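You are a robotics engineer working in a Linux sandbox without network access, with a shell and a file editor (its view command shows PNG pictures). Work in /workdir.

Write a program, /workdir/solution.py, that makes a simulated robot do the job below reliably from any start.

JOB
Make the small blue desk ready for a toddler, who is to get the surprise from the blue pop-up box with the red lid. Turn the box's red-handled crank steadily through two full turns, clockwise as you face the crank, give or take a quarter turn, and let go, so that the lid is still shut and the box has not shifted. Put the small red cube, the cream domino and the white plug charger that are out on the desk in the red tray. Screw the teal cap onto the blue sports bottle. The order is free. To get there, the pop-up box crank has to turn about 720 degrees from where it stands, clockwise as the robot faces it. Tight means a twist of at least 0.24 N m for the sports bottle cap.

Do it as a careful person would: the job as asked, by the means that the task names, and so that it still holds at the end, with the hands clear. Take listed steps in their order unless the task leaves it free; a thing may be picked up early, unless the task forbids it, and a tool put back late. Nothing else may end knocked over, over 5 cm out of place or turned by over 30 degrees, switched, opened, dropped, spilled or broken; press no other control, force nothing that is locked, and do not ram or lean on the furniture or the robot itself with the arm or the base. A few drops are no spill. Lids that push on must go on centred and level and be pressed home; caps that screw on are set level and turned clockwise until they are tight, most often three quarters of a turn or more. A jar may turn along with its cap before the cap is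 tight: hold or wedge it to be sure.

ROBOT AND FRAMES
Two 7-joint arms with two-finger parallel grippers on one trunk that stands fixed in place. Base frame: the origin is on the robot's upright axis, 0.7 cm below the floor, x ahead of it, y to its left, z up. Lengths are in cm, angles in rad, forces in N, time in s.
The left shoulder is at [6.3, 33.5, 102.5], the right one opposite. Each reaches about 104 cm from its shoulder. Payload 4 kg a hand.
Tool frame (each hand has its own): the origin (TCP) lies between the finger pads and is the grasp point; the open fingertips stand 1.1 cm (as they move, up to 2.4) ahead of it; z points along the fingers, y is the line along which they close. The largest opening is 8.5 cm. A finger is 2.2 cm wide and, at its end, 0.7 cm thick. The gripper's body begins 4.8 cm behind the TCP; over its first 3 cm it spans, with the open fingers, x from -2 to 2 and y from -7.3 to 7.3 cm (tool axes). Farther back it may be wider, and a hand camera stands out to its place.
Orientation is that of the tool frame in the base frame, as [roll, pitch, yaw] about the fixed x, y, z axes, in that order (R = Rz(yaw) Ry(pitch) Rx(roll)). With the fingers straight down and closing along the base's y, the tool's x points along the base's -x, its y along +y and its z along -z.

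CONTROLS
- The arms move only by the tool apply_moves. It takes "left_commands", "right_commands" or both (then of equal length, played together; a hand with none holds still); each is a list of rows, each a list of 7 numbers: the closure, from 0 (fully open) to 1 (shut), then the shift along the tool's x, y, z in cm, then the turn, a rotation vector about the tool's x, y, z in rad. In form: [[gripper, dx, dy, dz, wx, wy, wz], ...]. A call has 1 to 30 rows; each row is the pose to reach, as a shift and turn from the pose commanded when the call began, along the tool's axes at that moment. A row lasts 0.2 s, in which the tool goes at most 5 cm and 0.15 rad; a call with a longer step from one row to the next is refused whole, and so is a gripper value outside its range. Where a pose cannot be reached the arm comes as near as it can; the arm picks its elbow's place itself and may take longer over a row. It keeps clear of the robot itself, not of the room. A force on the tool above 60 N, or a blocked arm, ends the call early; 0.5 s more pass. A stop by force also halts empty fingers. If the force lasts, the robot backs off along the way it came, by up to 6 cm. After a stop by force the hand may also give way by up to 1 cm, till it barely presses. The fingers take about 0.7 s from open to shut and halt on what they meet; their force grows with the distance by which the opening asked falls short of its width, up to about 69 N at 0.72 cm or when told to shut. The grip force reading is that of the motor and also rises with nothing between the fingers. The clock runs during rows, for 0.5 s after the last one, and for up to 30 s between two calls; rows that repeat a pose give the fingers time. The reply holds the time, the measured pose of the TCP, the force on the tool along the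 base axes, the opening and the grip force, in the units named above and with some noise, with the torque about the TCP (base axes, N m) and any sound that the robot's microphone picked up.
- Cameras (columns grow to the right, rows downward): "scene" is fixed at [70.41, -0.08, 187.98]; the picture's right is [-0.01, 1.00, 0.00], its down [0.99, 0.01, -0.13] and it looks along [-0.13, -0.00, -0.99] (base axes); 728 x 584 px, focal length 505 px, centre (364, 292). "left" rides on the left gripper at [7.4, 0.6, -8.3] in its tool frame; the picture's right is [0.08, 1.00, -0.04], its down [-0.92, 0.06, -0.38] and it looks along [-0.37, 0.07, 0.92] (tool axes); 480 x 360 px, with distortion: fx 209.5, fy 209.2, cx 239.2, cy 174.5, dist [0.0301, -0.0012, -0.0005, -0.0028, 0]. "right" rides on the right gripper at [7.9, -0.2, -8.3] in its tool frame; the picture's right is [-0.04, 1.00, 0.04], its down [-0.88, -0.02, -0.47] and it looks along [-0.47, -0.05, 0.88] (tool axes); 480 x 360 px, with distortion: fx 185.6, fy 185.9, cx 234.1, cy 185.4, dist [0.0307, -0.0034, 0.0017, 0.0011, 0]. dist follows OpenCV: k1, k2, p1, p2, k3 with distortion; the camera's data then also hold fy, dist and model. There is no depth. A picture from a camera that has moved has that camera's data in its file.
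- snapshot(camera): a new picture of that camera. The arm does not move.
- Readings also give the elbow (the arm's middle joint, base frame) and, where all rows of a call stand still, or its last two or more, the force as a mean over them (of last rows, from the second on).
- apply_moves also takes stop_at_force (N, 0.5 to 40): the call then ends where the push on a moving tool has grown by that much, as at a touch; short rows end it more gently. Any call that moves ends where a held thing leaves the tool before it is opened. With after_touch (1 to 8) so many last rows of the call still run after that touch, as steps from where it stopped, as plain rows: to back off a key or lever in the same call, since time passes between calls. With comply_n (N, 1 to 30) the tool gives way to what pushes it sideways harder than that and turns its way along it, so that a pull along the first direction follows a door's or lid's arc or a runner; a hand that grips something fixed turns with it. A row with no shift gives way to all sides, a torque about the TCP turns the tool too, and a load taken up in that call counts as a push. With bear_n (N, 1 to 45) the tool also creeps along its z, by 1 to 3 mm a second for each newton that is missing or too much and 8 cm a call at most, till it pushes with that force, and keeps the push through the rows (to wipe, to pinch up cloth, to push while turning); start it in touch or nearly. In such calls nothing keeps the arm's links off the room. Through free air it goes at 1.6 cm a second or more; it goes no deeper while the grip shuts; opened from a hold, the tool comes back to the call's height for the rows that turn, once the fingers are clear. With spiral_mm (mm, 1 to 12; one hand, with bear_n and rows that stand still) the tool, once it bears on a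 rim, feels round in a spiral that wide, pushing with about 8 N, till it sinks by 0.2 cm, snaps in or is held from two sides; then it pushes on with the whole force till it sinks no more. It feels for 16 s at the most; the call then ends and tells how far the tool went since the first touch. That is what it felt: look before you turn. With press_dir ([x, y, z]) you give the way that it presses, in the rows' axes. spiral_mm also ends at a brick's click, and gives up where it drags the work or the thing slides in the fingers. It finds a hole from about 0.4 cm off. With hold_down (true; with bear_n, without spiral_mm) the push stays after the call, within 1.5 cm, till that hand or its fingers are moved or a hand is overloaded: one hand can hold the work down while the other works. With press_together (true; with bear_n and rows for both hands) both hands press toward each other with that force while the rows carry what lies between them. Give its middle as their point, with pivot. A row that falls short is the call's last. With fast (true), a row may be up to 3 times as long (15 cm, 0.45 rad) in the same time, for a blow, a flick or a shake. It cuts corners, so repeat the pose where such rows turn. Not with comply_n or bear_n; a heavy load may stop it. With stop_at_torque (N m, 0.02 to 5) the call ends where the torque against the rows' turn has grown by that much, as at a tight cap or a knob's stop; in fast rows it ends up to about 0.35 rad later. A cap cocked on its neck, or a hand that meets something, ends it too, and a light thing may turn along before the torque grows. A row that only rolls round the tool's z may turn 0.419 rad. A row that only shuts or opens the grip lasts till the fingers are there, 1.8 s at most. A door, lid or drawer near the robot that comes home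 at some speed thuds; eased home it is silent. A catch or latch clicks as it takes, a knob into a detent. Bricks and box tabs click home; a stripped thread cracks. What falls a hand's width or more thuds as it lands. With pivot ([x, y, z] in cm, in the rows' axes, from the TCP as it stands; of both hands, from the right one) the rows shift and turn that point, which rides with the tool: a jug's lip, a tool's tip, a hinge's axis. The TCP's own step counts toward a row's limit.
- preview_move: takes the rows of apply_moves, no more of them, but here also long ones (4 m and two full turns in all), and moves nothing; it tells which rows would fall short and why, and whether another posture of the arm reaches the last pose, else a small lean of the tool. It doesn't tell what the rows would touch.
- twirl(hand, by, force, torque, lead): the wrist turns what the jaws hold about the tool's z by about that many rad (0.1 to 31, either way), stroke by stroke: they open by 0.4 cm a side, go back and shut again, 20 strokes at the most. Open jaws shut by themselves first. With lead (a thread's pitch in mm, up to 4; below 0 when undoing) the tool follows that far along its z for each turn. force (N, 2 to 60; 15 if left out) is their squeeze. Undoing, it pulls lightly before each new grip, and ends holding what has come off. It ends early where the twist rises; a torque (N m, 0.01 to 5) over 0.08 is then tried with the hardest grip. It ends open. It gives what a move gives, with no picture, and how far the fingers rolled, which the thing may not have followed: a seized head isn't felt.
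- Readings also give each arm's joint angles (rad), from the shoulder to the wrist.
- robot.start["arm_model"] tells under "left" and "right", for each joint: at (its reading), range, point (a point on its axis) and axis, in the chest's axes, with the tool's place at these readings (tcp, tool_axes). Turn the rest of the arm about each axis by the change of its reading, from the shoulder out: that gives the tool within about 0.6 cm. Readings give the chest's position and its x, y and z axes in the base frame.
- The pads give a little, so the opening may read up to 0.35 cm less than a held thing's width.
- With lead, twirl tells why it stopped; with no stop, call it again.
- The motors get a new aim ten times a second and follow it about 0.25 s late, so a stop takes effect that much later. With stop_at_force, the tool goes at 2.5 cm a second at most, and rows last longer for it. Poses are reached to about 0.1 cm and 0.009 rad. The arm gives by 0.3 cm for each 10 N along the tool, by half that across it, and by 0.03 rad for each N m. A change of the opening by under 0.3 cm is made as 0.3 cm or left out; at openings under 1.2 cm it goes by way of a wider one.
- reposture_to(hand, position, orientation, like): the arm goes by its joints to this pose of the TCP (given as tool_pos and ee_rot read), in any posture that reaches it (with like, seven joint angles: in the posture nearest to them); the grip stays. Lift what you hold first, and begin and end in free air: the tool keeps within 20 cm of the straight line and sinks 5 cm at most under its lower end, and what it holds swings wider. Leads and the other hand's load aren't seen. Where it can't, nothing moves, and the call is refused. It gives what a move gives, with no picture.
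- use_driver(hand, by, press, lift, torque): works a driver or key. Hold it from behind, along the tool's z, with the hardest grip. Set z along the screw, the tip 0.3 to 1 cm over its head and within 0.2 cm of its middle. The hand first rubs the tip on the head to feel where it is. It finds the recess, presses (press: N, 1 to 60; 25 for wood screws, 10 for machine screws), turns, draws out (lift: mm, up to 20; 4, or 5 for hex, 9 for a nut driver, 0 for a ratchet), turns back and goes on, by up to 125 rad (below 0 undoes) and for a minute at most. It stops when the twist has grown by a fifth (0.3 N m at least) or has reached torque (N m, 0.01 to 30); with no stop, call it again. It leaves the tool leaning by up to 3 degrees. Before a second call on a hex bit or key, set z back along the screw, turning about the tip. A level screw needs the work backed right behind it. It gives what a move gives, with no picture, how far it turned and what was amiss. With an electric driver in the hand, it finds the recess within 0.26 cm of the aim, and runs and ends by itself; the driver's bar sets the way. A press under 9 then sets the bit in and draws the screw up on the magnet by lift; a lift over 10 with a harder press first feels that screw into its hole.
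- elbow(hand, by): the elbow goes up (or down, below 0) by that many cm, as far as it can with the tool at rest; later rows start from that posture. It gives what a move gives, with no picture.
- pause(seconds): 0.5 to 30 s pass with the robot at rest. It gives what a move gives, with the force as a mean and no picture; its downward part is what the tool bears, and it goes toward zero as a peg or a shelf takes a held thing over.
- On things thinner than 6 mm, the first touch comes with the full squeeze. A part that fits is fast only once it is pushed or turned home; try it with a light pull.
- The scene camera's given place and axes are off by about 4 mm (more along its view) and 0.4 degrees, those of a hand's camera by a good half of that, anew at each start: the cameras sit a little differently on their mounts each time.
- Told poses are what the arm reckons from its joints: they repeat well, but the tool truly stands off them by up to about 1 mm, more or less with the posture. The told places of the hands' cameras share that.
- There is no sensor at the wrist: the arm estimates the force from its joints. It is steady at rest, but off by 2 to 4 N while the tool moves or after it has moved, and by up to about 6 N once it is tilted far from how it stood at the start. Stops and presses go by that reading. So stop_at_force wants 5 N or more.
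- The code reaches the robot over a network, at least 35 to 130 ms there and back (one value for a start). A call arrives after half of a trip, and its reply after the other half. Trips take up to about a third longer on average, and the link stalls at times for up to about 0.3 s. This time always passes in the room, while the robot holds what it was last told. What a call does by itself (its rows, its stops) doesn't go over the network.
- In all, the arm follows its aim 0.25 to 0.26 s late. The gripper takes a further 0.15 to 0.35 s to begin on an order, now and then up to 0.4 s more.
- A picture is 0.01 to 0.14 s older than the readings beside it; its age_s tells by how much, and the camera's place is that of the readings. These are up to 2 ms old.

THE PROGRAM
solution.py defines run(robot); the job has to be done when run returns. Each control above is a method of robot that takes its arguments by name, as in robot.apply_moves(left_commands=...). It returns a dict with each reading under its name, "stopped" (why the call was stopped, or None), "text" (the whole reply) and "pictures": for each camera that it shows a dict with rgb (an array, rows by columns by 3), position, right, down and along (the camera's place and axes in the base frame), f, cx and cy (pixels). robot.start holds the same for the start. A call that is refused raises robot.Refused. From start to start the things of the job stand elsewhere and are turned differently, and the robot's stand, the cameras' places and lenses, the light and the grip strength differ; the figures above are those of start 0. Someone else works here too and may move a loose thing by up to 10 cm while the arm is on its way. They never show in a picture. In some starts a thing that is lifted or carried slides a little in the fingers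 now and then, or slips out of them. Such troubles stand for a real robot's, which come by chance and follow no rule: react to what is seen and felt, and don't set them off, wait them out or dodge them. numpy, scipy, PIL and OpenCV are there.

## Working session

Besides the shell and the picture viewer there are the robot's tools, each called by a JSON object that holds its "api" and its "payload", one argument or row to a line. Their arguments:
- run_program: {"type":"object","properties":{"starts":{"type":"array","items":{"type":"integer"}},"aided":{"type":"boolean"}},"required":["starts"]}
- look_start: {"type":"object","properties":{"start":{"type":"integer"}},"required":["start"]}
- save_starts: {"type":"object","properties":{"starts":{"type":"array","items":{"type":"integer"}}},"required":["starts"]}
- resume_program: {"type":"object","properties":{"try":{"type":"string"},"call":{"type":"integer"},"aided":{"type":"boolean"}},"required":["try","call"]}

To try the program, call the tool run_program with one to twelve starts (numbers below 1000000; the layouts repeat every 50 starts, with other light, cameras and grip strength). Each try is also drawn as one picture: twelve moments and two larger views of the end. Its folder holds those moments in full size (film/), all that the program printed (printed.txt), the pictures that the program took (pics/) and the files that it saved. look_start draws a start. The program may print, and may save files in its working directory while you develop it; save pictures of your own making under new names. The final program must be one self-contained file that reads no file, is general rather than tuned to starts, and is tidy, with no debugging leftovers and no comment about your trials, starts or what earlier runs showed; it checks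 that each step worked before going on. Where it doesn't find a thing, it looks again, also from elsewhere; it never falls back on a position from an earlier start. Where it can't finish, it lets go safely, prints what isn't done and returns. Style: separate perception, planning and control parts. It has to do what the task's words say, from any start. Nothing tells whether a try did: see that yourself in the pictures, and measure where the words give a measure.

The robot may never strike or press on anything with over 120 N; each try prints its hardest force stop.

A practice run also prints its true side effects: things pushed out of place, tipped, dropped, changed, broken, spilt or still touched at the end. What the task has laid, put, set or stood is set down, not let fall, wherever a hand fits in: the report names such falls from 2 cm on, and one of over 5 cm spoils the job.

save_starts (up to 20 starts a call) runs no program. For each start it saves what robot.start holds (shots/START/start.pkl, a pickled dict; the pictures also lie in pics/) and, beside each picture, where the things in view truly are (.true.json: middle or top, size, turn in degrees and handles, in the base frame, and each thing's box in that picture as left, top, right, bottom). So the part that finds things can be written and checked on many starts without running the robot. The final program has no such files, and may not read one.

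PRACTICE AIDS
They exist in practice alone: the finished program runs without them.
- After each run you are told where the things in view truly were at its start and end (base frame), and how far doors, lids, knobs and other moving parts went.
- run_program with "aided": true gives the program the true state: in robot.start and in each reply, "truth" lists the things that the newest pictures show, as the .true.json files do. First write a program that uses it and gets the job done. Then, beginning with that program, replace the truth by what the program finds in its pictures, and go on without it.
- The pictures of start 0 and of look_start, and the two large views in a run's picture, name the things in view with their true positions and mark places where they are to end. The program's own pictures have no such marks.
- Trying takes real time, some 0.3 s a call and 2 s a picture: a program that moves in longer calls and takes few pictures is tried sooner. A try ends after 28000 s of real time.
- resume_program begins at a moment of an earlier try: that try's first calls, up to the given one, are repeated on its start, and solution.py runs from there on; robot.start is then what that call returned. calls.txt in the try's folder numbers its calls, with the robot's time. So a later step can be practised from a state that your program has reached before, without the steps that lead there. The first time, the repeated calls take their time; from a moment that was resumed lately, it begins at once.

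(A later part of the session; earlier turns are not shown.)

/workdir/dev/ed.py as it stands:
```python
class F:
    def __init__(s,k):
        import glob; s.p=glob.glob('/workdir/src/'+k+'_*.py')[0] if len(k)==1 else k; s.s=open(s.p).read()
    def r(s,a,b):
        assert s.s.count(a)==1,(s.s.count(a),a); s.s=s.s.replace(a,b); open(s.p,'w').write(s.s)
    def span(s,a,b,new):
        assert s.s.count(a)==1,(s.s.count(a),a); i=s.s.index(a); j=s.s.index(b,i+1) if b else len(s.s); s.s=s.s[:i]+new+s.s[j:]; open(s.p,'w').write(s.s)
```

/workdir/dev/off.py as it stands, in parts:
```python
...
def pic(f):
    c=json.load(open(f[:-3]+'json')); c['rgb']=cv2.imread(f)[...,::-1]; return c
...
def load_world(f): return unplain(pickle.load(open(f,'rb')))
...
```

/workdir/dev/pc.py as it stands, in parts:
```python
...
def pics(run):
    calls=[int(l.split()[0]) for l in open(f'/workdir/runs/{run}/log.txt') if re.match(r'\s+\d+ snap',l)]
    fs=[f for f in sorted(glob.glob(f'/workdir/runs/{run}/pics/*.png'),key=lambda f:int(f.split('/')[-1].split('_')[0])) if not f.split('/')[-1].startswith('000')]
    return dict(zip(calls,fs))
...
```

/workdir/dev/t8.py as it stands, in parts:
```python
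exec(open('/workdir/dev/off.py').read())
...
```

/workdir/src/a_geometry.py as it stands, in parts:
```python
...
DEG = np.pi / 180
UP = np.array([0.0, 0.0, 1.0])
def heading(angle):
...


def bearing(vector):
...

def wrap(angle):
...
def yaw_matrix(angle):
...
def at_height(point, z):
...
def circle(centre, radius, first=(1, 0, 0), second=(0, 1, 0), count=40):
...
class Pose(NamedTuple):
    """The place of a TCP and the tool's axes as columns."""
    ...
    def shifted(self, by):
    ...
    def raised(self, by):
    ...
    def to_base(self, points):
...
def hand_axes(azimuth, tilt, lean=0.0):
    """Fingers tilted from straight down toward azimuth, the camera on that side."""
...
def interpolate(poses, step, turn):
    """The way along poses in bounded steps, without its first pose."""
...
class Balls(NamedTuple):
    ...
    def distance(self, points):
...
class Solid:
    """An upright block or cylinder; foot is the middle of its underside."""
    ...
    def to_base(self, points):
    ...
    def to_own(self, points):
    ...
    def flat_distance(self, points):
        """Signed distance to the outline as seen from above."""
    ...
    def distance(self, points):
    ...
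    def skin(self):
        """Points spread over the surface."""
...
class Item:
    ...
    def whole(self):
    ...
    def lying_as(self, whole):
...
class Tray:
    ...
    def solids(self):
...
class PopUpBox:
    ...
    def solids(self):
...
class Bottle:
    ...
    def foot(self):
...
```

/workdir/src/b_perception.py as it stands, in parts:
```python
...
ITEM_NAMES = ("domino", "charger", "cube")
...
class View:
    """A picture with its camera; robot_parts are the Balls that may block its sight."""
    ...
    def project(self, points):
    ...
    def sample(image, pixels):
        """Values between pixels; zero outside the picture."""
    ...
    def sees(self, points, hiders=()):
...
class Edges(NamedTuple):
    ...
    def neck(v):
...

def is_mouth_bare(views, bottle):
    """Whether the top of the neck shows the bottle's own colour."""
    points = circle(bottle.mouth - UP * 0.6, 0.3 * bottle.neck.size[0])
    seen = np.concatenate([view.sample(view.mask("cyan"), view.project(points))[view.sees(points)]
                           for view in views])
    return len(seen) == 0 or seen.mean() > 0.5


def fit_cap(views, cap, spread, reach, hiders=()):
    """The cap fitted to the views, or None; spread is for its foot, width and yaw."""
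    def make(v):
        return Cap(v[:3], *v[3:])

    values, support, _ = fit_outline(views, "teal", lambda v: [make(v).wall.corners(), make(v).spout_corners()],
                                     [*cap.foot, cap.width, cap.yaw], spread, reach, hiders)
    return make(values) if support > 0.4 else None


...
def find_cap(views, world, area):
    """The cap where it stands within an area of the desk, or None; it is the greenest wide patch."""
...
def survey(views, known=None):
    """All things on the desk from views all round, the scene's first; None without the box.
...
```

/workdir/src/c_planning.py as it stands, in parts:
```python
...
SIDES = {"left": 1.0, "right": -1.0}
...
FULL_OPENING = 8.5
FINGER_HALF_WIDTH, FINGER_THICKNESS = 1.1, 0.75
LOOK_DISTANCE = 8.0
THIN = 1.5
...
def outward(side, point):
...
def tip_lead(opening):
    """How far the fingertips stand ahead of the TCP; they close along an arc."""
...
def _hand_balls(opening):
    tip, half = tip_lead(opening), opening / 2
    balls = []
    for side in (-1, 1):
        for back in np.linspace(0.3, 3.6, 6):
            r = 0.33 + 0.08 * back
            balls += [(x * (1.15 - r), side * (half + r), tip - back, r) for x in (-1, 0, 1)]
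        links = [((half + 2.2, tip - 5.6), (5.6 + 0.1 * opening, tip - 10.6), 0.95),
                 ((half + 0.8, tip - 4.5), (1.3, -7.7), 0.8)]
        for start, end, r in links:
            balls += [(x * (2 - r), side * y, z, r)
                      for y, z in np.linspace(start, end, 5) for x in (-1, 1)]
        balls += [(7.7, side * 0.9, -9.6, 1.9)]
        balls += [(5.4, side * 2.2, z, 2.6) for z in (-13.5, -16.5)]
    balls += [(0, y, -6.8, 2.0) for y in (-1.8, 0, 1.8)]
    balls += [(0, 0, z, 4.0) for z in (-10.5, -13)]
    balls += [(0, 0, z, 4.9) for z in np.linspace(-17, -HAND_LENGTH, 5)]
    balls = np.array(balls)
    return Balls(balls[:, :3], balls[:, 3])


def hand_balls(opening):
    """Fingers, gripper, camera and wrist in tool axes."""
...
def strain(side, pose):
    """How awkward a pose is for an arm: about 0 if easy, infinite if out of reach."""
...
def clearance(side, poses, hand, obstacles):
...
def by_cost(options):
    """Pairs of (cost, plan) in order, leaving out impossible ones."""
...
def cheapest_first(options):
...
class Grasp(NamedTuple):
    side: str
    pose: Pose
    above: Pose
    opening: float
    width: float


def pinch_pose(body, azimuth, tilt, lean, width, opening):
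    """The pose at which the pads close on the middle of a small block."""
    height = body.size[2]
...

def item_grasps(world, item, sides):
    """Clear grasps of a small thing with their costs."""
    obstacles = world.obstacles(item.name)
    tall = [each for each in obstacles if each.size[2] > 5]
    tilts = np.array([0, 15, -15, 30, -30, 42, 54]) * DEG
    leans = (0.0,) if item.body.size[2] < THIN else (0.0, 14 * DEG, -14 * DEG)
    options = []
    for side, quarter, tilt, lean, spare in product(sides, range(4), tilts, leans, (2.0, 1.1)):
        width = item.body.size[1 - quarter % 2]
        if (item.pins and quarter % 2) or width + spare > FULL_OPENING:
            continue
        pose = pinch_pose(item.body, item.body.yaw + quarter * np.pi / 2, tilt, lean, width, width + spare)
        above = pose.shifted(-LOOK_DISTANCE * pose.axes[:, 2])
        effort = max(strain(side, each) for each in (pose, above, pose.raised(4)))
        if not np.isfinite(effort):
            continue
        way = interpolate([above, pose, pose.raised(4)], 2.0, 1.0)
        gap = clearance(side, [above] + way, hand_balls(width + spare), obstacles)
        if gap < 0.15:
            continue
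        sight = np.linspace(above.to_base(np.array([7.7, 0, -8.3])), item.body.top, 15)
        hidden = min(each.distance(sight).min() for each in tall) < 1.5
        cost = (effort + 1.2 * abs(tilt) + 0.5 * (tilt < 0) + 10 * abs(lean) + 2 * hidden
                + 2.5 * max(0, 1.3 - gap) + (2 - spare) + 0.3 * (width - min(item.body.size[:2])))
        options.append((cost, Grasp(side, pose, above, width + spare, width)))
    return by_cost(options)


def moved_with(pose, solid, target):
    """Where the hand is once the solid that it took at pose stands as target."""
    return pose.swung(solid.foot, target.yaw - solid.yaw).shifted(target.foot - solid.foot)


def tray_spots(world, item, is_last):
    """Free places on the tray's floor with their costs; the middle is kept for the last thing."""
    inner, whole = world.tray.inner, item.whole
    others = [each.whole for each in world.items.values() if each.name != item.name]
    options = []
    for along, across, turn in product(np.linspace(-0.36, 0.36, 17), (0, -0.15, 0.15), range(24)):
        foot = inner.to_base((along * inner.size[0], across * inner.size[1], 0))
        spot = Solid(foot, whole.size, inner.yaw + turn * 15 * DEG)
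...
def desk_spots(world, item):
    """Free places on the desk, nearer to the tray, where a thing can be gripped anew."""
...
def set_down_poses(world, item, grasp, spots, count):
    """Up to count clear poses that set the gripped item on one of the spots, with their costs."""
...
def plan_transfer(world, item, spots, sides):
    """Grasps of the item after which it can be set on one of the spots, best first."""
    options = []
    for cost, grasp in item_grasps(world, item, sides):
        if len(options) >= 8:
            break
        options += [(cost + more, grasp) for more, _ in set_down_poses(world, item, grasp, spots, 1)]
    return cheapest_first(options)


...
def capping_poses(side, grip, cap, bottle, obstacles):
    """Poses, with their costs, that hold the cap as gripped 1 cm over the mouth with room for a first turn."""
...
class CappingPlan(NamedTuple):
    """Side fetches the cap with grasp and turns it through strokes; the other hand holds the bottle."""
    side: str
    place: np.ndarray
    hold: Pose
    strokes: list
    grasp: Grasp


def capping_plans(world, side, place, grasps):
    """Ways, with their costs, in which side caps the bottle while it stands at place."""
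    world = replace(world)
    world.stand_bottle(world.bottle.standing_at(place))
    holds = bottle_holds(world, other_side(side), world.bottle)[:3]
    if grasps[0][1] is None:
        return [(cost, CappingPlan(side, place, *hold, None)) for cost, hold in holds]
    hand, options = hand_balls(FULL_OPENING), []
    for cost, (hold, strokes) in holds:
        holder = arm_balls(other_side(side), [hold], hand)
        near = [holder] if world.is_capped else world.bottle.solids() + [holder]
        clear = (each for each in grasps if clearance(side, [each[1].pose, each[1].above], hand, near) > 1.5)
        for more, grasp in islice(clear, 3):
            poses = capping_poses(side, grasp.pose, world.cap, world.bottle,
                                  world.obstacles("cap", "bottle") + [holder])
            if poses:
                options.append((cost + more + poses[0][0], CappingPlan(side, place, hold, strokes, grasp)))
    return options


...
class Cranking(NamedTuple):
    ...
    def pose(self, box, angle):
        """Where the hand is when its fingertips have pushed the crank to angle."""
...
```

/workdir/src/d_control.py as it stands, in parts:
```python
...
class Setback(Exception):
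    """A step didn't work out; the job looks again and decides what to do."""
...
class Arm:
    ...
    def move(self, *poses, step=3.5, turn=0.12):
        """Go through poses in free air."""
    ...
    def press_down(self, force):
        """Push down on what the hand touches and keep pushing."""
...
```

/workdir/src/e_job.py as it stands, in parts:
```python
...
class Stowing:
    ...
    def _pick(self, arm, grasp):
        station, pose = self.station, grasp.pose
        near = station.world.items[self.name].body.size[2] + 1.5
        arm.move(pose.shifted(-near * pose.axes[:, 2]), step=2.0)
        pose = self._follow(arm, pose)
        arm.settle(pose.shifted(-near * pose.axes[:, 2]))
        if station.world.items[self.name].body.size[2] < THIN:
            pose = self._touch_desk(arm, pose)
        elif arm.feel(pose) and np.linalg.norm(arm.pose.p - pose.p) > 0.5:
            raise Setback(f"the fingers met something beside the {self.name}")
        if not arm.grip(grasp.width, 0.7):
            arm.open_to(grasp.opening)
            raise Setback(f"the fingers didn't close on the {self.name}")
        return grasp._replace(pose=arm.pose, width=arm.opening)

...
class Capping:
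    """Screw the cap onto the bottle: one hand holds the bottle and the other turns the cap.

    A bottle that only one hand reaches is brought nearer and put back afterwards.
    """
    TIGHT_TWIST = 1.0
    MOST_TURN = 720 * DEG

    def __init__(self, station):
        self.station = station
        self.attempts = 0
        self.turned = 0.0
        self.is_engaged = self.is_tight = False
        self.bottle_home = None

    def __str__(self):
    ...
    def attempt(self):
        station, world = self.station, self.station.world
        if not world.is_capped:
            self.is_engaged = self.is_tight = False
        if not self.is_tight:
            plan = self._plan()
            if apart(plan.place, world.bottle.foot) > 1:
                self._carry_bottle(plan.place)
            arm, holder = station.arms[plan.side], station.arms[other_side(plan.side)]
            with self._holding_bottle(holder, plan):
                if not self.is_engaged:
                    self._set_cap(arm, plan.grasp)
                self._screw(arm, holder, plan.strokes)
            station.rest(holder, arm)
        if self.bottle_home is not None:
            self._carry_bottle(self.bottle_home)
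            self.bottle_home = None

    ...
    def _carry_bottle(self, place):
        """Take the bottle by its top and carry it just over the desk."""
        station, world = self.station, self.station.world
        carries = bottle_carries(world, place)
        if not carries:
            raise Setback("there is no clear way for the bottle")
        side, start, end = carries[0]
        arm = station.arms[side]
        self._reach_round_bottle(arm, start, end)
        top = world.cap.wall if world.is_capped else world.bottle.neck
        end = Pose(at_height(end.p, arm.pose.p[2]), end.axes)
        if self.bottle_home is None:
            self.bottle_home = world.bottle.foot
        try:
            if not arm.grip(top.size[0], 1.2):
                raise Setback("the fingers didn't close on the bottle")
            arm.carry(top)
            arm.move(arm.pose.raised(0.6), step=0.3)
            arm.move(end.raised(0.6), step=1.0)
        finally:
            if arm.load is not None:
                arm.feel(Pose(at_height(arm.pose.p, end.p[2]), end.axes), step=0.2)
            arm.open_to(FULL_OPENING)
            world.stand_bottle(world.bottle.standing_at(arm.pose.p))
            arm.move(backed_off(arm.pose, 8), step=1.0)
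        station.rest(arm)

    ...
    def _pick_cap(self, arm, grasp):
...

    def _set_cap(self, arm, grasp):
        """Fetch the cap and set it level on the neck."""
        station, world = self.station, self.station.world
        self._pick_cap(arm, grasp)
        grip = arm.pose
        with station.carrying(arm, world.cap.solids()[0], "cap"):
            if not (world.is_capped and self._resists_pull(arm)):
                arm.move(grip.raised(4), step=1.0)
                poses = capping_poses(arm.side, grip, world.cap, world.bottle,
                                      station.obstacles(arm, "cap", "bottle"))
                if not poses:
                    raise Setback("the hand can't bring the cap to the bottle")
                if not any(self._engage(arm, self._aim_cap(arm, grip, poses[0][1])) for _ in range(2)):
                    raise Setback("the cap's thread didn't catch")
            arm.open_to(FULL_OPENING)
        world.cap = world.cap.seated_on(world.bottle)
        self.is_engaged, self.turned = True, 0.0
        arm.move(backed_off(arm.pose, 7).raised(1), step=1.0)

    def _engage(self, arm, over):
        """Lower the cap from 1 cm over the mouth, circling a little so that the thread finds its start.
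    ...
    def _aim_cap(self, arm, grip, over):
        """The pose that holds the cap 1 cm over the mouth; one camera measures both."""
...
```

```bash
cd /workdir && python3 - <<'E'
exec(open('/workdir/dev/ed.py').read())
b=F('b')
b.span("def is_mouth_bare(","def fit_cap(",'''def is_mouth_bare(views, bottle):
    """Whether the top of the neck is about as light as the bottle's body; the cap is much darker."""
    rings = [circle(middle, 0.3 * bottle.neck.size[0]) for middle in (bottle.mouth - UP * 0.8, bottle.body.middle)]
    shares = []
    for view in views:
        if view.on_hand and view.sees(np.vstack(rings)).mean() > 0.9:
            top, body = (view.sample(view.rgb[..., 1], view.project(ring)) for ring in rings)
            shares.append(np.median(top) / (np.percentile(body, 75) + 1))
    if not shares:
        return np.median(views[0].sample(views[0].rgb[..., 1], views[0].project(rings[0]))) > 100
    return np.mean(shares) > 0.62


''')
c=F('c')
c.r("    balls += [(0, 0, z, 4.0) for z in (-10.5, -13)]\n","    balls += [(0, 0, z, 4.0) for z in (-11, -13.5)]\n    balls += [(x, y, -8.7, 1.2) for x, y in product((-3.4, 0, 3.4), repeat=2) if x or y]\n    balls += [(x, y, z, 1.9) for x, y, z in product((-2.9, 2.9), (-2.9, 2.9), (-11, -14))]\n")
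c.r("    grasp: Grasp\n\n\ndef capping_plans","    grasp: Grasp = None\n    over: Pose = None\n\n\ndef capping_plans")
c.r("CappingPlan(side, place, *hold, None)","CappingPlan(side, place, *hold)")
c.r('''            if poses:
                options.append((cost + more + poses[0][0], CappingPlan(side, place, hold, strokes, grasp)))''','''            options += [(cost + more + last, CappingPlan(side, place, hold, strokes, grasp, over))
                        for last, over in poses[:1]]''')
c.r('"""Side fetches the cap with grasp and turns it through strokes; the other hand holds the bottle."""','"""Side takes the cap with grasp, brings it over the mouth and turns it; the other hand holds the bottle."""')
e=F('e')
e.r("self._set_cap(arm, plan.grasp)","self._set_cap(arm, plan)")
e.r("def _set_cap(self, arm, grasp):","def _set_cap(self, arm, plan):")
e.r("self._pick_cap(arm, grasp)\n","self._pick_cap(arm, plan.grasp)\n")
e.span("                poses = capping_poses(arm.side","                    raise Setback(\"the cap's thread","""                over = plan.over.shifted(at_height(world.bottle.foot - plan.place, 0))
                if not any(self._engage(arm, self._aim_cap(arm, grip, over)) for _ in range(2)):
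""")
e.r("            yield\n        finally:\n            holder.open_to","            holder.press_down(self.HOLDING_FORCE)\n            yield\n        finally:\n            holder.open_to")
e.r("    TIGHT_TWIST = 1.0\n","    TIGHT_TWIST = 1.0\n    HOLDING_FORCE = 12.0\n")
e.r("            arm.move(arm.pose.raised(0.6), step=0.3)\n            arm.move(end.raised(0.6), step=1.0)","            arm.move(arm.pose.raised(1.7), step=0.4)\n            arm.move(end.raised(1.7), step=1.0)")
E
cat > dev/t9.py <<'E'
exec(open('/workdir/dev/off.py').read()); sys.path.append('dev'); from pc import pics
for R in sorted(glob.glob('runs/020*')+glob.glob('runs/019*')):
    P=pics(R[5:]); o=[]
    W=sorted(glob.glob(R+'/world*'))
    for f in (W[0],W[-1]):
        n=int(f[-7:-4]); w=load_world(f); bottle=w.bottle
        rings = [circle(middle, 0.3 * bottle.neck.size[0]) for middle in (bottle.mouth - UP * 0.8, bottle.body.middle)]
        for i in (n-2,n-1,n):
            v=View(pic(P[i])); top, body = (v.sample(v.rgb[..., 1], v.project(ring)) for ring in rings)
            o.append('%.2f'%(np.median(top)/(np.percentile(body,75)+1)) if v.on_hand and v.sees(np.vstack(rings)).mean()>.9 else '[%d]'%np.median(top))
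    print(R,*o)
E
python3 dev/t9.py; sed -i 's/^    t=time.time(); p=capping_place.*$//' dev/t7.py;  python3 dev/t7.py; python3 dev/t8.py
```

```text
runs/019_start0 [162] 1.08 0.87 [50] 0.39 0.38
runs/019_start1 [141] 0.95 0.90 [55] 0.35 0.36
runs/019_start8 [129] [0] 0.90 [39] [0] 0.40
runs/020_start2 [122] 1.01 0.88 [49] 0.38 0.38
runs/020_start3 [127] 0.92 0.91 [44] 0.38 0.36
runs/020_start4 [171] [0] 1.02 [66] [0] 0.39
runs/020_start5 [188] 1.05 0.79 [66] 0.36 0.35
runs/020_start6 [165] 1.05 0.92 [69] 0.39 0.37
runs/020_start7 [138] 0.93 0.89 [52] 0.35 0.34
1 | dom l t0 c-2.2 h4 0s | cha l t15 c-1.1 h4 1s | cub l t15 c-0.3 h4 1s | crank ('r', 30, 25, 0) 0s
14 | dom r t0 c-1.5 h4 1s | cha r t15 c0.2 h4 1s | cub NONE 0 24 1s | crank ('l', 30, -50, 0) 0s
2 | dom l t0 c-1.9 h6 0s | cha l t14 c-1.5 h6 0s | cub r t15 c-0.3 h6 1s | crank ('l', 30, -50, 0) 0s
4 | dom l t0 c-2.1 h6 1s | cha l t0 c-1.4 h6 1s | cub r t29 c-0.3 h8 1s | crank ('l', 30, -50, 0) 0s
53 | dom l t0 c-1.5 h4 1s | cha l t0 c-0.8 h4 0s | cub l t29 c0.2 h6 1s | crank ('l', 30, 25, 0) 1s
56 | dom l t0 c-1.5 h4 0s | cha l t0 c-0.8 h4 0s | cub l t14 c0.1 h6 0s | crank ('r', 30, 25, 0) 1s
60 | dom l t0 c-1.6 h4 0s | cha l t0 c-0.9 h4 1s | cub l t0 c-0.1 h4 1s | crank ('r', 30, -50, 0) 0s
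63 | dom l t42 c-1.8 h6 1s | cha l t15 c-1.6 h6 1s | cub r t32 c-0.1 h11 1s | crank ('l', 38, -50, 0) 0s
65 | dom l t0 c-2.7 h6 1s | cha l t15 c-1.0 h6 1s | cub r t15 c-0.2 h22 2s | crank ('l', 38, -50, 0) 0s
66 | dom l t0 c-1.4 h4 1s | cha l t15 c-0.8 h4 1s | cub l t29 c0.3 h6 1s | crank ('l', 30, -50, 0) 0s
68 | dom r t0 c-1.8 h6 0s | cha r t0 c-0.7 h6 0s | cub r t0 c1.1 h6 1s | crank ('l', 38, -50, 0) 0s
8 | dom l t15 c-2.2 h6 1s | cha r t29 c-1.0 h8 1s | cub l t29 c-0.4 h6 1s | crank ('l', 30, -50, 0) 0smultiprocessing.pool.RemoteTraceback: 
"""
Traceback (most recent call last):
  File "/workdir/dev/t8.py", line 7, in one
    t=time.time(); P=plan_capping(w); t=time.time()-t
                     ~~~~~~~~~~~~^^^
TypeError: plan_capping() missing 1 required positional argument: 'is_engaged'
"""

The above exception was the direct cause of the following exception:

Traceback (most recent call last):
  File "/workdir/dev/t8.py", line 11, in <module>
    for r in Pool(2).map(one,sorted(glob.glob('runs/011_*'))): print(r)
             ~~~~~~~~~~~^^^^^^^^^^^^^^^^^^^^^^^^^^^^^^^^^^^^^
TypeError: plan_capping() missing 1 required positional argument: 'is_engaged'
```

```bash
cd /workdir && cat > dev/syn.py <<'E'
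exec(open('/workdir/dev/off.py').read())
def truth_of(n):
    T={}
    for f in glob.glob(f'/workdir/shots/{n}/pics/*.true.json'):
        d=json.load(open(f)); d=d if isinstance(d,list) else d.get('things',d.get('truth'))
        for t in d:
            if 'top' not in t: T[t['name']]=t
    return T
def sol(t): return Solid(at_height(t['centre'],t['foot_top_z'][0]),tuple(t['size']),t['yaw']*DEG)
if __name__=='__main__':
  for n in range(20):
    T=truth_of(50+n); T.update(truth_of(n))
    L=T.get('pop-up box lid'); 
    if not L: print(n,list(T)); continue
    lev=T['domino tray']['foot_top_z'][0]; e=(L['centre'][2]-lev)/1.03; yaw=bearing(L['axis']); b=Solid(at_height(L['centre'],lev),(e,e,e),yaw); tr=sol(T['domino tray'])
    o=[]
    for k in ('cube block','domino','plug charger','sports bottle','sports bottle cap','domino tray'):
        if k in T: s=sol(T[k]); o.append('%s %s g%.1f/%.1f'%(k[-3:],b.to_own(s.foot)[:2].round().astype(int),b.flat_distance(s.skin()).min(),tr.flat_distance(s.skin()).min()))
    print(n,b.foot.round().astype(int),*o)
  print(list(T), T.get('small desk'))
E
python3 dev/syn.py; sed -n 195,296p src/a_geometry.py
```

```text
0 [60 -1 77] ock [ 9 10] g1.9/9.3 ino [ 8 37] g29.2/3.1 ger [-3 42] g31.7/2.1 tle [ 22 -18] g13.1/37.0 cap [ -3 -22] g11.1/38.7 ray [ 0 30] g13.6/-5.3
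1 [61 19 67] ock [21  7] g13.6/8.9 ino [ 2 37] g28.8/13.7 ger [-5 35] g25.8/13.8 tle [ 23 -15] g15.1/26.4 cap [ -3 -19] g9.7/23.9 ray [ 5 16] g2.1/-4.7
2 [ 58 -22  76] ock [13 19] g12.7/11.9 ino [ 5 37] g28.3/1.2 ger [ 4 13] g4.8/4.7 tle [  9 -29] g18.8/45.7 cap [ -3 -21] g11.1/37.6 ray [-5 30] g13.0/-5.2
3 [55 -2 68] ock [ 2 11] g3.4/5.8 ino [-3 15] g6.3/2.7 ger [ 0 39] g30.0/5.8 tle [ 31 -21] g24.0/43.7 cap [ -3 -20] g10.0/34.7 ray [-4 26] g12.2/-4.6
4 [ 54 -22  77] ock [30 -3] g21.6/31.1 ino [ 8 41] g31.4/3.3 ger [-8 40] g29.1/11.1 tle [ 13 -16] g6.7/27.3 ray [ 4 25] g7.3/-5.4
5 [56 12 69] ock [ 3 13] g4.9/3.8 ino [ 5 37] g28.7/6.4 ger [-8 36] g27.6/9.0 tle [ 13 -23] g13.3/37.4 cap [ -3 -20] g10.1/31.7 ray [ 1 22] g9.1/-4.5
6 [64 13 67] ock [14  5] g6.4/13.0 ino [ 6 33] g25.9/2.6 ger [-7 35] g25.5/3.3 tle [ 18 -25] g17.8/38.5 cap [ -3 -19] g9.6/31.3 ray [ 1 24] g9.3/-4.5
7 [ 64 -13  68] ock [23  5] g15.9/18.0 ino [ 4 32] g23.7/4.1 ger [-4 38] g29.2/11.9 tle [15 -9] g5.5/17.8 cap [ -3 -19] g9.7/23.3 ray [ 2 17] g1.5/-4.5
8 [ 59 -19  77] ock [ 3 16] g7.1/4.9 ino [ 8 37] g27.6/15.8 ger [ 0 38] g27.5/19.1 tle [ 29 -26] g24.5/21.2 ray [20 11] g4.1/-5.3
9 [60 -8 75] ock [ 3 13] g3.7/8.7 ino [14 40] g31.0/3.5 ger [-5 16] g6.8/5.3 tle [ 25 -21] g17.3/41.4 cap [ -3 -21] g10.9/41.0 ray [ 3 29] g16.5/-5.2
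10 [59  1 68] ock [ 6 33] g24.6/6.3 ino [11 26] g18.6/9.0 ger [-7 36] g27.0/6.6 tle [ 30 -24] g26.0/41.8 cap [ -3 -19] g9.8/26.4 ray [-3 19] g4.5/-4.4
11 [ 62 -22  75] ock [16  5] g7.2/10.6 ino [10 43] g33.6/13.6 ger [-7 35] g24.6/7.6 tle [  7 -14] g1.8/23.1 cap [ -3 -22] g10.9/29.8 ray [ 0 19] g5.4/-5.2
12 [58  5 67] ock [-1 12] g4.2/4.1 ino [10 33] g25.7/5.5 ger [ 2 36] g26.9/5.9 tle [ 22 -20] g16.4/34.5 cap [ -3 -19] g9.8/33.3 ray [ 3 22] g10.8/-4.7
13 [ 62 -30  78] ock [ 13 -10] g4.8/32.0 ino [ 0 12] g2.3/9.8 ger [-5 44] g33.7/5.5 tle [27 -9] g15.4/30.4 ray [ 8 33] g16.9/-5.3
14 [ 57 -27  68] ock [ 4 11] g3.2/1.2 ino [ 8 24] g17.0/6.4 ger [ 7 31] g23.1/7.1 tle [ 23 -22] g17.9/32.5 cap [ -3 -19] g9.7/23.8 ray [-4 16] g2.1/-4.5
15 [ 62 -24  75] ock [  6 -11] g2.2/22.6 ino [-3 41] g31.0/4.1 ger [ 7 44] g33.7/9.1 tle [17 -9] g5.3/20.7 cap [ -3 -22] g11.1/31.3 ray [ 2 24] g6.5/-5.3
16 [59 -9 67] ock [20 14] g14.8/7.6 ino [-3 33] g25.4/2.6 ger [ 1 10] g1.4/2.1 tle [21 -3] g11.2/17.5 cap [ -3 -19] g9.9/29.3 ray [ 3 22] g6.8/-4.4
17 [65 -8 68] ock [ 3 13] g5.1/3.2 ino [11 35] g27.4/4.3 ger [ 2 35] g26.8/4.9 tle [27 -9] g16.2/27.6 cap [ -3 -19] g9.8/33.4 ray [ 3 23] g11.2/-4.7
18 [ 53 -33  76] ock [16 12] g8.5/13.9 ino [10 26] g17.2/8.0 ger [-3 42] g31.6/7.4 tle [19 -5] g7.8/23.6 ray [-7 23] g5.5/-5.3
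19 [63 16 66] ock [18 -5] g10.6/21.8 ino [-3 37] g29.1/7.1 ger [-1 13] g3.6/2.0 tle [ 22 -20] g16.5/33.4 ray [ 1 22] g9.8/-4.3
['pop-up box crank', 'cube block', 'domino tray', 'domino', 'plug charger', 'sports bottle', 'pop-up box lid', 'pop-up box'] None
@dataclass(eq=False)
class Item:
    """A small thing for the tray; a plug's pins stand out along its body's x."""
    name: str
    body: Solid
    pins: float = 0.0

    @property
    def whole(self):
        length, width, height = self.body.size
        return Solid(self.body.to_base((self.pins / 2, 0, 0)),
                     (length + self.pins, width, height), self.body.yaw)

    def aligned_with(self, other):
        """The same item, with its yaw counted as near to the other's as its shape allows."""
        folds = 1 if self.pins else 4 if self.name == "cube" else 2
        yaw = other.body.yaw + wrap(folds * (self.body.yaw - other.body.yaw)) / folds
        return replace(self, body=replace(self.body, yaw=yaw))

    def lying_as(self, whole):
        return replace(self, body=Solid(whole.to_base((-self.pins / 2, 0, 0)), self.body.size, whole.yaw))


@dataclass(eq=False)
class Tray:
    outer: Solid
    WALL = 0.45
    FLOOR = 0.4

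    @property
    def inner(self):
        length, width, height = self.outer.size
        return Solid(self.outer.foot + UP * self.FLOOR,
                     (length - 2 * self.WALL, width - 2 * self.WALL, height - self.FLOOR),
                     self.outer.yaw)

    def solids(self):
        length, width, height = self.outer.size
        walls = []
        for side in (-0.5, 0.5):
            walls += [((side * (length - self.WALL), 0, 0), (self.WALL, width, height)),
                      ((0, side * (width - self.WALL), 0), (length, self.WALL, height))]
        return [Solid(self.outer.to_base(at), size, self.outer.yaw) for at, size in walls]

    def holds(self, item):
        return self.inner.flat_distance(item.body.foot) < -0.5


@dataclass(eq=False)
class PopUpBox:
    """A cubic toy whose x runs along the crank's shaft, away from the crank.

    Its parts are given as shares of its edge. The crank's angle counts
    clockwise from upright, as one faces the crank.
    """
    lid_top: np.ndarray
    edge: float
    yaw: float
    crank: float = 0.0
    HEIGHT, LID_WIDTH, LID_THICKNESS = 1.04, 1.03, 0.03
    SHAFT_HEIGHT, THROW = 0.54, 0.27
    HANDLE_OUT, HANDLE_LENGTH, HANDLE_RADIUS = 0.25, 0.23, 0.06

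    @property
    def body(self):
        width, height = self.LID_WIDTH * self.edge, self.HEIGHT * self.edge
        return Solid(self.lid_top - UP * height, (width, width, height), self.yaw)

    def part(self, foot, size):
        return Solid(self.body.to_base(np.multiply(foot, self.edge)),
                     tuple(np.multiply(size, self.edge)), self.yaw)

    @property
    def lid(self):
        return self.part((0, 0, self.HEIGHT - self.LID_THICKNESS),
                         (self.LID_WIDTH, self.LID_WIDTH, self.LID_THICKNESS))

    @property
    def latch(self):
        return self.part((0, 0.57, 0.99), (0.23, 0.14, 0.06))

    @property
    def hub(self):
        """The middle of the circle on which the handle's middle runs."""
        return self.part((-0.5 - self.HANDLE_OUT, 0, self.SHAFT_HEIGHT), (0, 0, 0)).foot

    @property
    def handle(self):
        return self.hub + turn_about(heading(self.yaw), self.crank) @ UP * self.THROW * self.edge

    def handle_corners(self):
        half = heading(self.yaw) * self.HANDLE_LENGTH * self.edge / 2
        return np.vstack([circle(self.handle + end, self.HANDLE_RADIUS * self.edge,
                                 heading(self.yaw + np.pi / 2), UP, 20) for end in (half, -half)])

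    def solids(self):
        size = tuple(np.multiply((0.38, 0.13, 0.13), self.edge))
        foot = self.handle + (heading(self.yaw) * 0.07 - UP * 0.065) * self.edge
        return [self.body, self.latch, Solid(foot, size, self.yaw)]


@dataclass(eq=False)
```

```bash
cd /workdir && cat > dev/mkw.py <<'E'
exec(open('/workdir/dev/off.py').read())
import dataclasses
def plain(x):
    if dataclasses.is_dataclass(x): return ('@',type(x).__name__,{f.name:plain(getattr(x,f.name)) for f in dataclasses.fields(x)})
    if isinstance(x,dict): return {k:plain(v) for k,v in x.items()}
    if isinstance(x,list): return [plain(v) for v in x]
    return x
os.makedirs('worlds',exist_ok=True)
for D in sorted(glob.glob('runs/011_*')):
    V=[View(pic(sorted(glob.glob(D+f'/pics/*{c}.png'))[-1])) for c in ('scene','left','right')]
    w=survey(V)
    if w.cap is None: w.cap=find_cap(V[:2],w,w.desk); print(D,'cap none')
    pickle.dump(plain(w),open('worlds/%02d.pkl'%(int(D[14:])%50),'wb'))
for f in glob.glob('runs/0[12][0789]_*/world005.pkl'): os.system('cp %s worlds/%02d.pkl'%(f,int(f.split('start')[1].split('/')[0])%50))
E
python3 dev/mkw.py; ls worlds; cat > dev/mc.py <<'E'
exec(open('/workdir/dev/off.py').read())
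from multiprocessing import Pool
F=sorted(glob.glob('worlds/*.pkl'))
def make(k):
    rng=np.random.default_rng(k); w=load_world(F[k%len(F)]); n=ITEM_NAMES[rng.choice(3,p=(.2,.25,.55))]
    w.items={n:w.items[n]}; it=w.items[n]; obs=[w.box.body,w.tray.outer]+w.clutter+w.bottle.solids()+w.cap.solids()
    while True:
        foot=w.box.body.to_base((rng.uniform(-4,16),rng.uniform(-13,17),0)); foot[2]=w.level
        s=Solid(foot,it.whole.size,rng.uniform(0,6.28))
        if min(o.flat_distance(s.skin()).min() for o in obs)>1.15 and w.desk.flat_distance(s.skin()).max()<-2 and w.box.body.flat_distance(s.skin()).min()<7: break
    w.items[n]=it.lying_as(s); return w,w.items[n]
def one(k):
    w,it=make(k); t=time.time(); g=plan_transfer(w,it,tray_spots(w,it,True),SIDES); how='tray'
    if not g: how='desk' if plan_transfer(w,it,desk_spots(w,it),SIDES) else 'NONE'
    if how=='NONE' and 'plan_pushes' in globals(): how='push' if plan_pushes(w,it) else 'NONE'
    return k,how,it.name,w.box.body.to_own(it.body.foot)[:2].round(1),round(w.box.body.flat_distance(it.whole.skin()).min(),1),round(w.tray.outer.flat_distance(it.whole.skin()).min(),1),round(wrap(it.body.yaw-w.box.yaw)/DEG),round(time.time()-t,1)
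if __name__=='__main__':
    R=Pool(2).map(one,range(int(sys.argv[1])))
    import collections; print(collections.Counter((r[1],r[2]) for r in R),max(r[-1] for r in R))
    for r in [r for r in R if r[1]=='NONE'][:25]: print(*r)
E
python3 dev/mc.py 150
```

```text
runs/011_start68 cap none
00.pkl
01.pkl
02.pkl
03.pkl
04.pkl
05.pkl
06.pkl
07.pkl
08.pkl
10.pkl
13.pkl
14.pkl
15.pkl
16.pkl
18.pkl
Counter({('tray', 'cube'): 79, ('tray', 'charger'): 23, ('NONE', 'cube'): 17, ('tray', 'domino'): 14, ('NONE', 'charger'): 9, ('NONE', 'domino'): 7, ('desk', 'domino'): 1}) 3.1
11 NONE domino [9.4 2.4] 1.2 8.0 -61 0.3
15 NONE cube [12.3 -2.7] 3.1 22.0 16 0.6
17 NONE cube [12.3 -1. ] 3.4 21.8 78 0.6
20 NONE charger [ 6.1 -9.3] 1.3 24.5 -178 0.4
21 NONE cube [8.1 8.3] 1.4 6.9 27 0.6
22 NONE charger [12.6  4.5] 2.4 9.3 -143 0.3
32 NONE domino [ 9.4 11.9] 4.1 9.8 170 0.3
35 NONE charger [11.4 -7.9] 3.3 25.3 -14 0.4
36 NONE domino [9.7 2.3] 1.3 12.7 -172 0.3
42 NONE cube [12.5  0.3] 3.4 13.5 79 0.5
46 NONE cube [11.5  2.3] 3.6 8.1 -95 0.6
47 NONE cube [11.1  1. ] 1.7 20.0 42 0.6
51 NONE cube [11.7 -6.5] 3.9 21.6 -75 0.5
52 NONE cube [13.9  1.2] 5.5 13.2 46 0.5
53 NONE domino [12.1 -1.8] 2.2 5.8 28 0.3
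57 NONE cube [15.2  3.5] 5.8 13.1 -131 0.5
60 NONE charger [ -4.4 -11.3] 2.1 30.1 -4 0.5
67 NONE charger [  2.3 -10. ] 1.3 14.9 -27 0.4
70 NONE charger [12.8 -7. ] 2.5 27.3 -128 0.3
72 NONE cube [11.4  2.6] 2.4 11.2 -79 0.5
76 NONE cube [ -0.2 -11.3] 3.1 17.2 113 0.9
77 NONE cube [11.2  5.1] 1.9 16.7 52 0.6
85 NONE domino [13.6 10.8] 5.1 9.9 85 0.2
90 NONE charger [10.2 -8.3] 1.5 25.7 -108 0.3
94 NONE charger [10.9  8.3] 1.4 8.6 22 0.4
```

```bash
cd /workdir && python3 - <<'E'
exec(open('/workdir/dev/ed.py').read())
c=F('c')
c.span("def item_grasps(","def moved_with",'''def item_grasps(world, item, sides):
    """Clear grasps of a small thing with their costs.

    Where room is short the fingers may come askew; the thing then turns as they close.
    """
    obstacles = world.obstacles(item.name)
    tall = [each for each in obstacles if each.size[2] > 5]
    tilts = np.array([0, 15, -15, 30, -30, 42, 54]) * DEG
    leans = np.array([0] if item.body.size[2] < THIN else [0, 14, -14]) * DEG
    skews = np.array([0, 16, -16, 30, -30]) * DEG
    options = []
    for skew, side, quarter, tilt, lean, spare in product(skews, sides, range(4), tilts, leans, (2.0, 1.1)):
        length, width = np.roll(item.body.size[:2], quarter)
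        opening = width * np.cos(skew) + min(length, 3.5) * abs(np.sin(skew)) + spare
        if (item.pins and quarter % 2) or opening > FULL_OPENING or abs(np.tan(skew)) > 0.6 * length / width - 0.02:
            continue
        body = replace(item.body, yaw=item.body.yaw + skew)
        pose = pinch_pose(body, body.yaw + quarter * np.pi / 2, tilt, lean, width, opening)
        above = pose.shifted(-LOOK_DISTANCE * pose.axes[:, 2])
        effort = strain(side, pose)
        if np.isfinite(effort):
            effort = max(effort, strain(side, above), strain(side, pose.raised(4)))
        if not np.isfinite(effort):
            continue
        way = interpolate([above, pose, pose.raised(4)], 2.0, 1.0)
        gap = clearance(side, [above] + way, hand_balls(opening), obstacles)
        if gap < 0.15:
            continue
        sight = np.linspace(above.to_base(np.array([7.7, 0, -8.3])), body.top, 15)
        hidden = min(each.distance(sight).min() for each in tall) < 1.5
        cost = (effort + 1.2 * abs(tilt) + 0.5 * (tilt < 0) + 10 * abs(lean) + 7 * abs(skew) + 2 * hidden
                + 2.5 * max(0, 1.3 - gap) + (2 - spare) + 0.3 * max(0, width - length))
        options.append((cost, Grasp(side, pose, above, opening, width, skew)))
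    return by_cost(options)


def plan_pushes(world, item):
    """A hand and the poses at both ends of a push that frees a hemmed-in thing, best first."""
    obstacles, whole, shut = world.obstacles(item.name), item.whole, hand_balls(0)
    tall = [each for each in obstacles if each.size[2] > 5]
    options = []
    for angle, far in product(np.arange(0, 360, 22.5) * DEG, (4.0, 8.0)):
        along = heading(world.box.yaw + angle)
        track = np.vstack([whole.skin() + along * by for by in np.arange(1, far + 1)])
        if min(each.distance(track).min() for each in obstacles) < 0.3 or world.desk.flat_distance(track).max() > -2:
            continue
        room, later = (min(each.distance(whole.middle + along * by) for each in tall) for by in (0, far))
        if later < room + 1:
            continue
        behind = whole.foot - along * (((whole.foot - whole.skin()) @ along).max() + 1.8)
        for side, swing, tilt, lean in product(SIDES, np.arange(-90, 91, 30) * DEG,
                                               np.array([0, -20, 20, 40]) * DEG, np.array([0, -20, 20]) * DEG):
            axes = hand_axes(outward(side, behind) + swing, tilt, lean)
            tip = behind + UP * (0.3 + np.abs(axes[2, :2]) @ (FINGER_HALF_WIDTH, FINGER_THICKNESS))
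            start = Pose(tip - axes[:, 2] * tip_lead(0), axes)
            end = start.shifted(along * (far + 0.9))
            way = [start.raised(5), start, end, end.raised(5)]
            effort = strain(side, start)
            if np.isfinite(effort):
                gap = clearance(side, way[:1] + interpolate(way, 2.5, 1.0), shut, obstacles)
                if gap > 0.15:
                    cost = (max(strain(side, pose) for pose in way) + abs(tilt) + abs(lean)
                            + 2 * max(0, 1.3 - gap) - 0.6 * min(later, 9))
                    options.append((cost, (side, start, end)))
    return cheapest_first(options)


''')
c.r("    width: float\n\n\ndef pinch","    width: float\n    skew: float = 0.0\n\n\ndef pinch")
c.r("set_down_poses(world, item, grasp, spots, 1)]","set_down_poses(world, item.turned(grasp.skew), grasp, spots, 1)]")
c.r("body = replace(item.body, yaw=item.body.yaw + skew)","body = item.turned(skew).body")
a=F('a')
a.r('''        yaw = other.body.yaw + wrap(folds * (self.body.yaw - other.body.yaw)) / folds
        return replace(self, body=replace(self.body, yaw=yaw))
''','''        between = self.body.yaw - other.body.yaw
        return self.turned(wrap(folds * between) / folds - between)

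    def turned(self, angle):
        return replace(self, body=replace(self.body, yaw=self.body.yaw + angle))
''')
e=F('e')
e.r("        return grasp._replace(pose=arm.pose, width=arm.opening)","        station.world.items[self.name] = station.world.items[self.name].turned(grasp.skew)\n        return grasp._replace(pose=arm.pose, width=arm.opening)")
E
time python3 dev/mc.py 150
```

```text
Counter({('tray', 'cube'): 87, ('tray', 'charger'): 27, ('tray', 'domino'): 19, ('NONE', 'cube'): 7, ('push', 'charger'): 4, ('push', 'domino'): 2, ('push', 'cube'): 2, ('NONE', 'charger'): 1, ('NONE', 'domino'): 1}) 5.5
15 NONE cube [12.3 -2.7] 3.1 22.0 16 5.0
22 NONE charger [12.6  4.5] 2.4 9.3 -143 3.1
36 NONE domino [9.7 2.3] 1.3 12.7 -172 3.3
42 NONE cube [12.5  0.3] 3.4 13.5 79 2.9
47 NONE cube [11.1  1. ] 1.7 20.0 42 5.1
52 NONE cube [13.9  1.2] 5.5 13.2 46 2.6
72 NONE cube [11.4  2.6] 2.4 11.2 -79 3.2
130 NONE cube [11.1  0.7] 2.1 20.9 5 3.6
141 NONE cube [10.7 -0.9] 2.7 16.3 24 4.1
real	2m35.927s
user	5m8.451s
sys	0m0.117s
```

```bash
cd /workdir && grep -n "def hand_axes" -A12 src/a_geometry.py; cat > dev/t9.py <<'E'
__name__='x'; exec(open('/workdir/dev/mc.py').read())
for k in (15,22,36,42,47,52,72,130,141):
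    w,it=make(k); obs=w.obstacles(it.name); shut=hand_balls(0); R=[]
    for side,sw,tilt,spin in product(SIDES,range(-120,121,10),range(0,76,10),range(-180,180,45)):
        ax=hand_axes(w.box.yaw+sw*DEG,tilt*DEG)@yaw_matrix(spin*DEG); p=Pose(it.body.foot+UP*1.3-ax[:,2]*tip_lead(0),ax)
        if np.isfinite(strain(side,p)): R.append((round(clearance(side,[p],shut,obs),1),side[0],sw,tilt,spin,round(strain(side,p),1)))
    print(k,F[k%len(F)][7:9],it.body.foot.round(),[tuple(map(str,r)) for r in sorted(R)[::-1][:2]])
E
python3 dev/t9.py | tr -d "'"
```

```text
94:def hand_axes(azimuth, tilt, lean=0.0):
95-    """Fingers tilted from straight down toward azimuth, the camera on that side."""
96-    return (yaw_matrix(azimuth) @ turn_about((1, 0, 0), lean)
97-            @ turn_about((0, 1, 0), -tilt) @ np.diag([1.0, -1.0, -1.0]))
98-
99-
100-def interpolate(poses, step, turn):
101-    """The way along poses in bounded steps, without its first pose."""
102-    way = []
103-    for a, b in zip(poses, poses[1:]):
104-        shift, spin = b.p - a.p, a.turn_to(b)
105-        count = int(np.ceil(max(np.linalg.norm(shift) / step, np.linalg.norm(spin) / turn, 1)))
106-        shares = np.arange(1, count + 1)[:, None] / count
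15 00 [73. -4. 76.] [(1.3, r, 90, 70, -90, 0.5), (1.3, r, 90, 60, -90, 0.3)]
22 07 [ 77. -10.  68.] [(1.9, l, -80, 50, 90, 1.3), (1.9, l, -80, 50, -90, 1.2)]
36 06 [73. 16. 68.] [(1.4, l, -100, 50, 90, 1.1), (1.4, l, -100, 50, -90, 1.0)]
42 15 [ 75. -24.  75.] [(-0.0, r, 90, 0, 90, 0.7), (-0.0, r, 0, 0, 0, 0.7)]
47 02 [ 70. -23.  76.] [(1.5, l, -90, 70, 90, 1.4), (1.0, r, 120, 30, 135, 1.0)]
52 07 [ 78. -13.  68.] [(0.3, r, -40, 10, -45, 1.2), (0.3, l, -70, 60, -135, 0.5)]
72 15 [ 74. -22.  75.] [(1.2, l, -90, 60, 90, 1.4), (1.2, l, -90, 60, -90, 1.3)]
130 13 [ 73. -30.  77.] [(0.1, l, -80, 70, 90, 1.3), (0.1, l, -80, 70, -90, 1.3)]
141 06 [74. 13. 68.] [(0.9, r, 80, 70, 90, 1.1), (0.6, l, -100, 50, -90, 1.2)]
```

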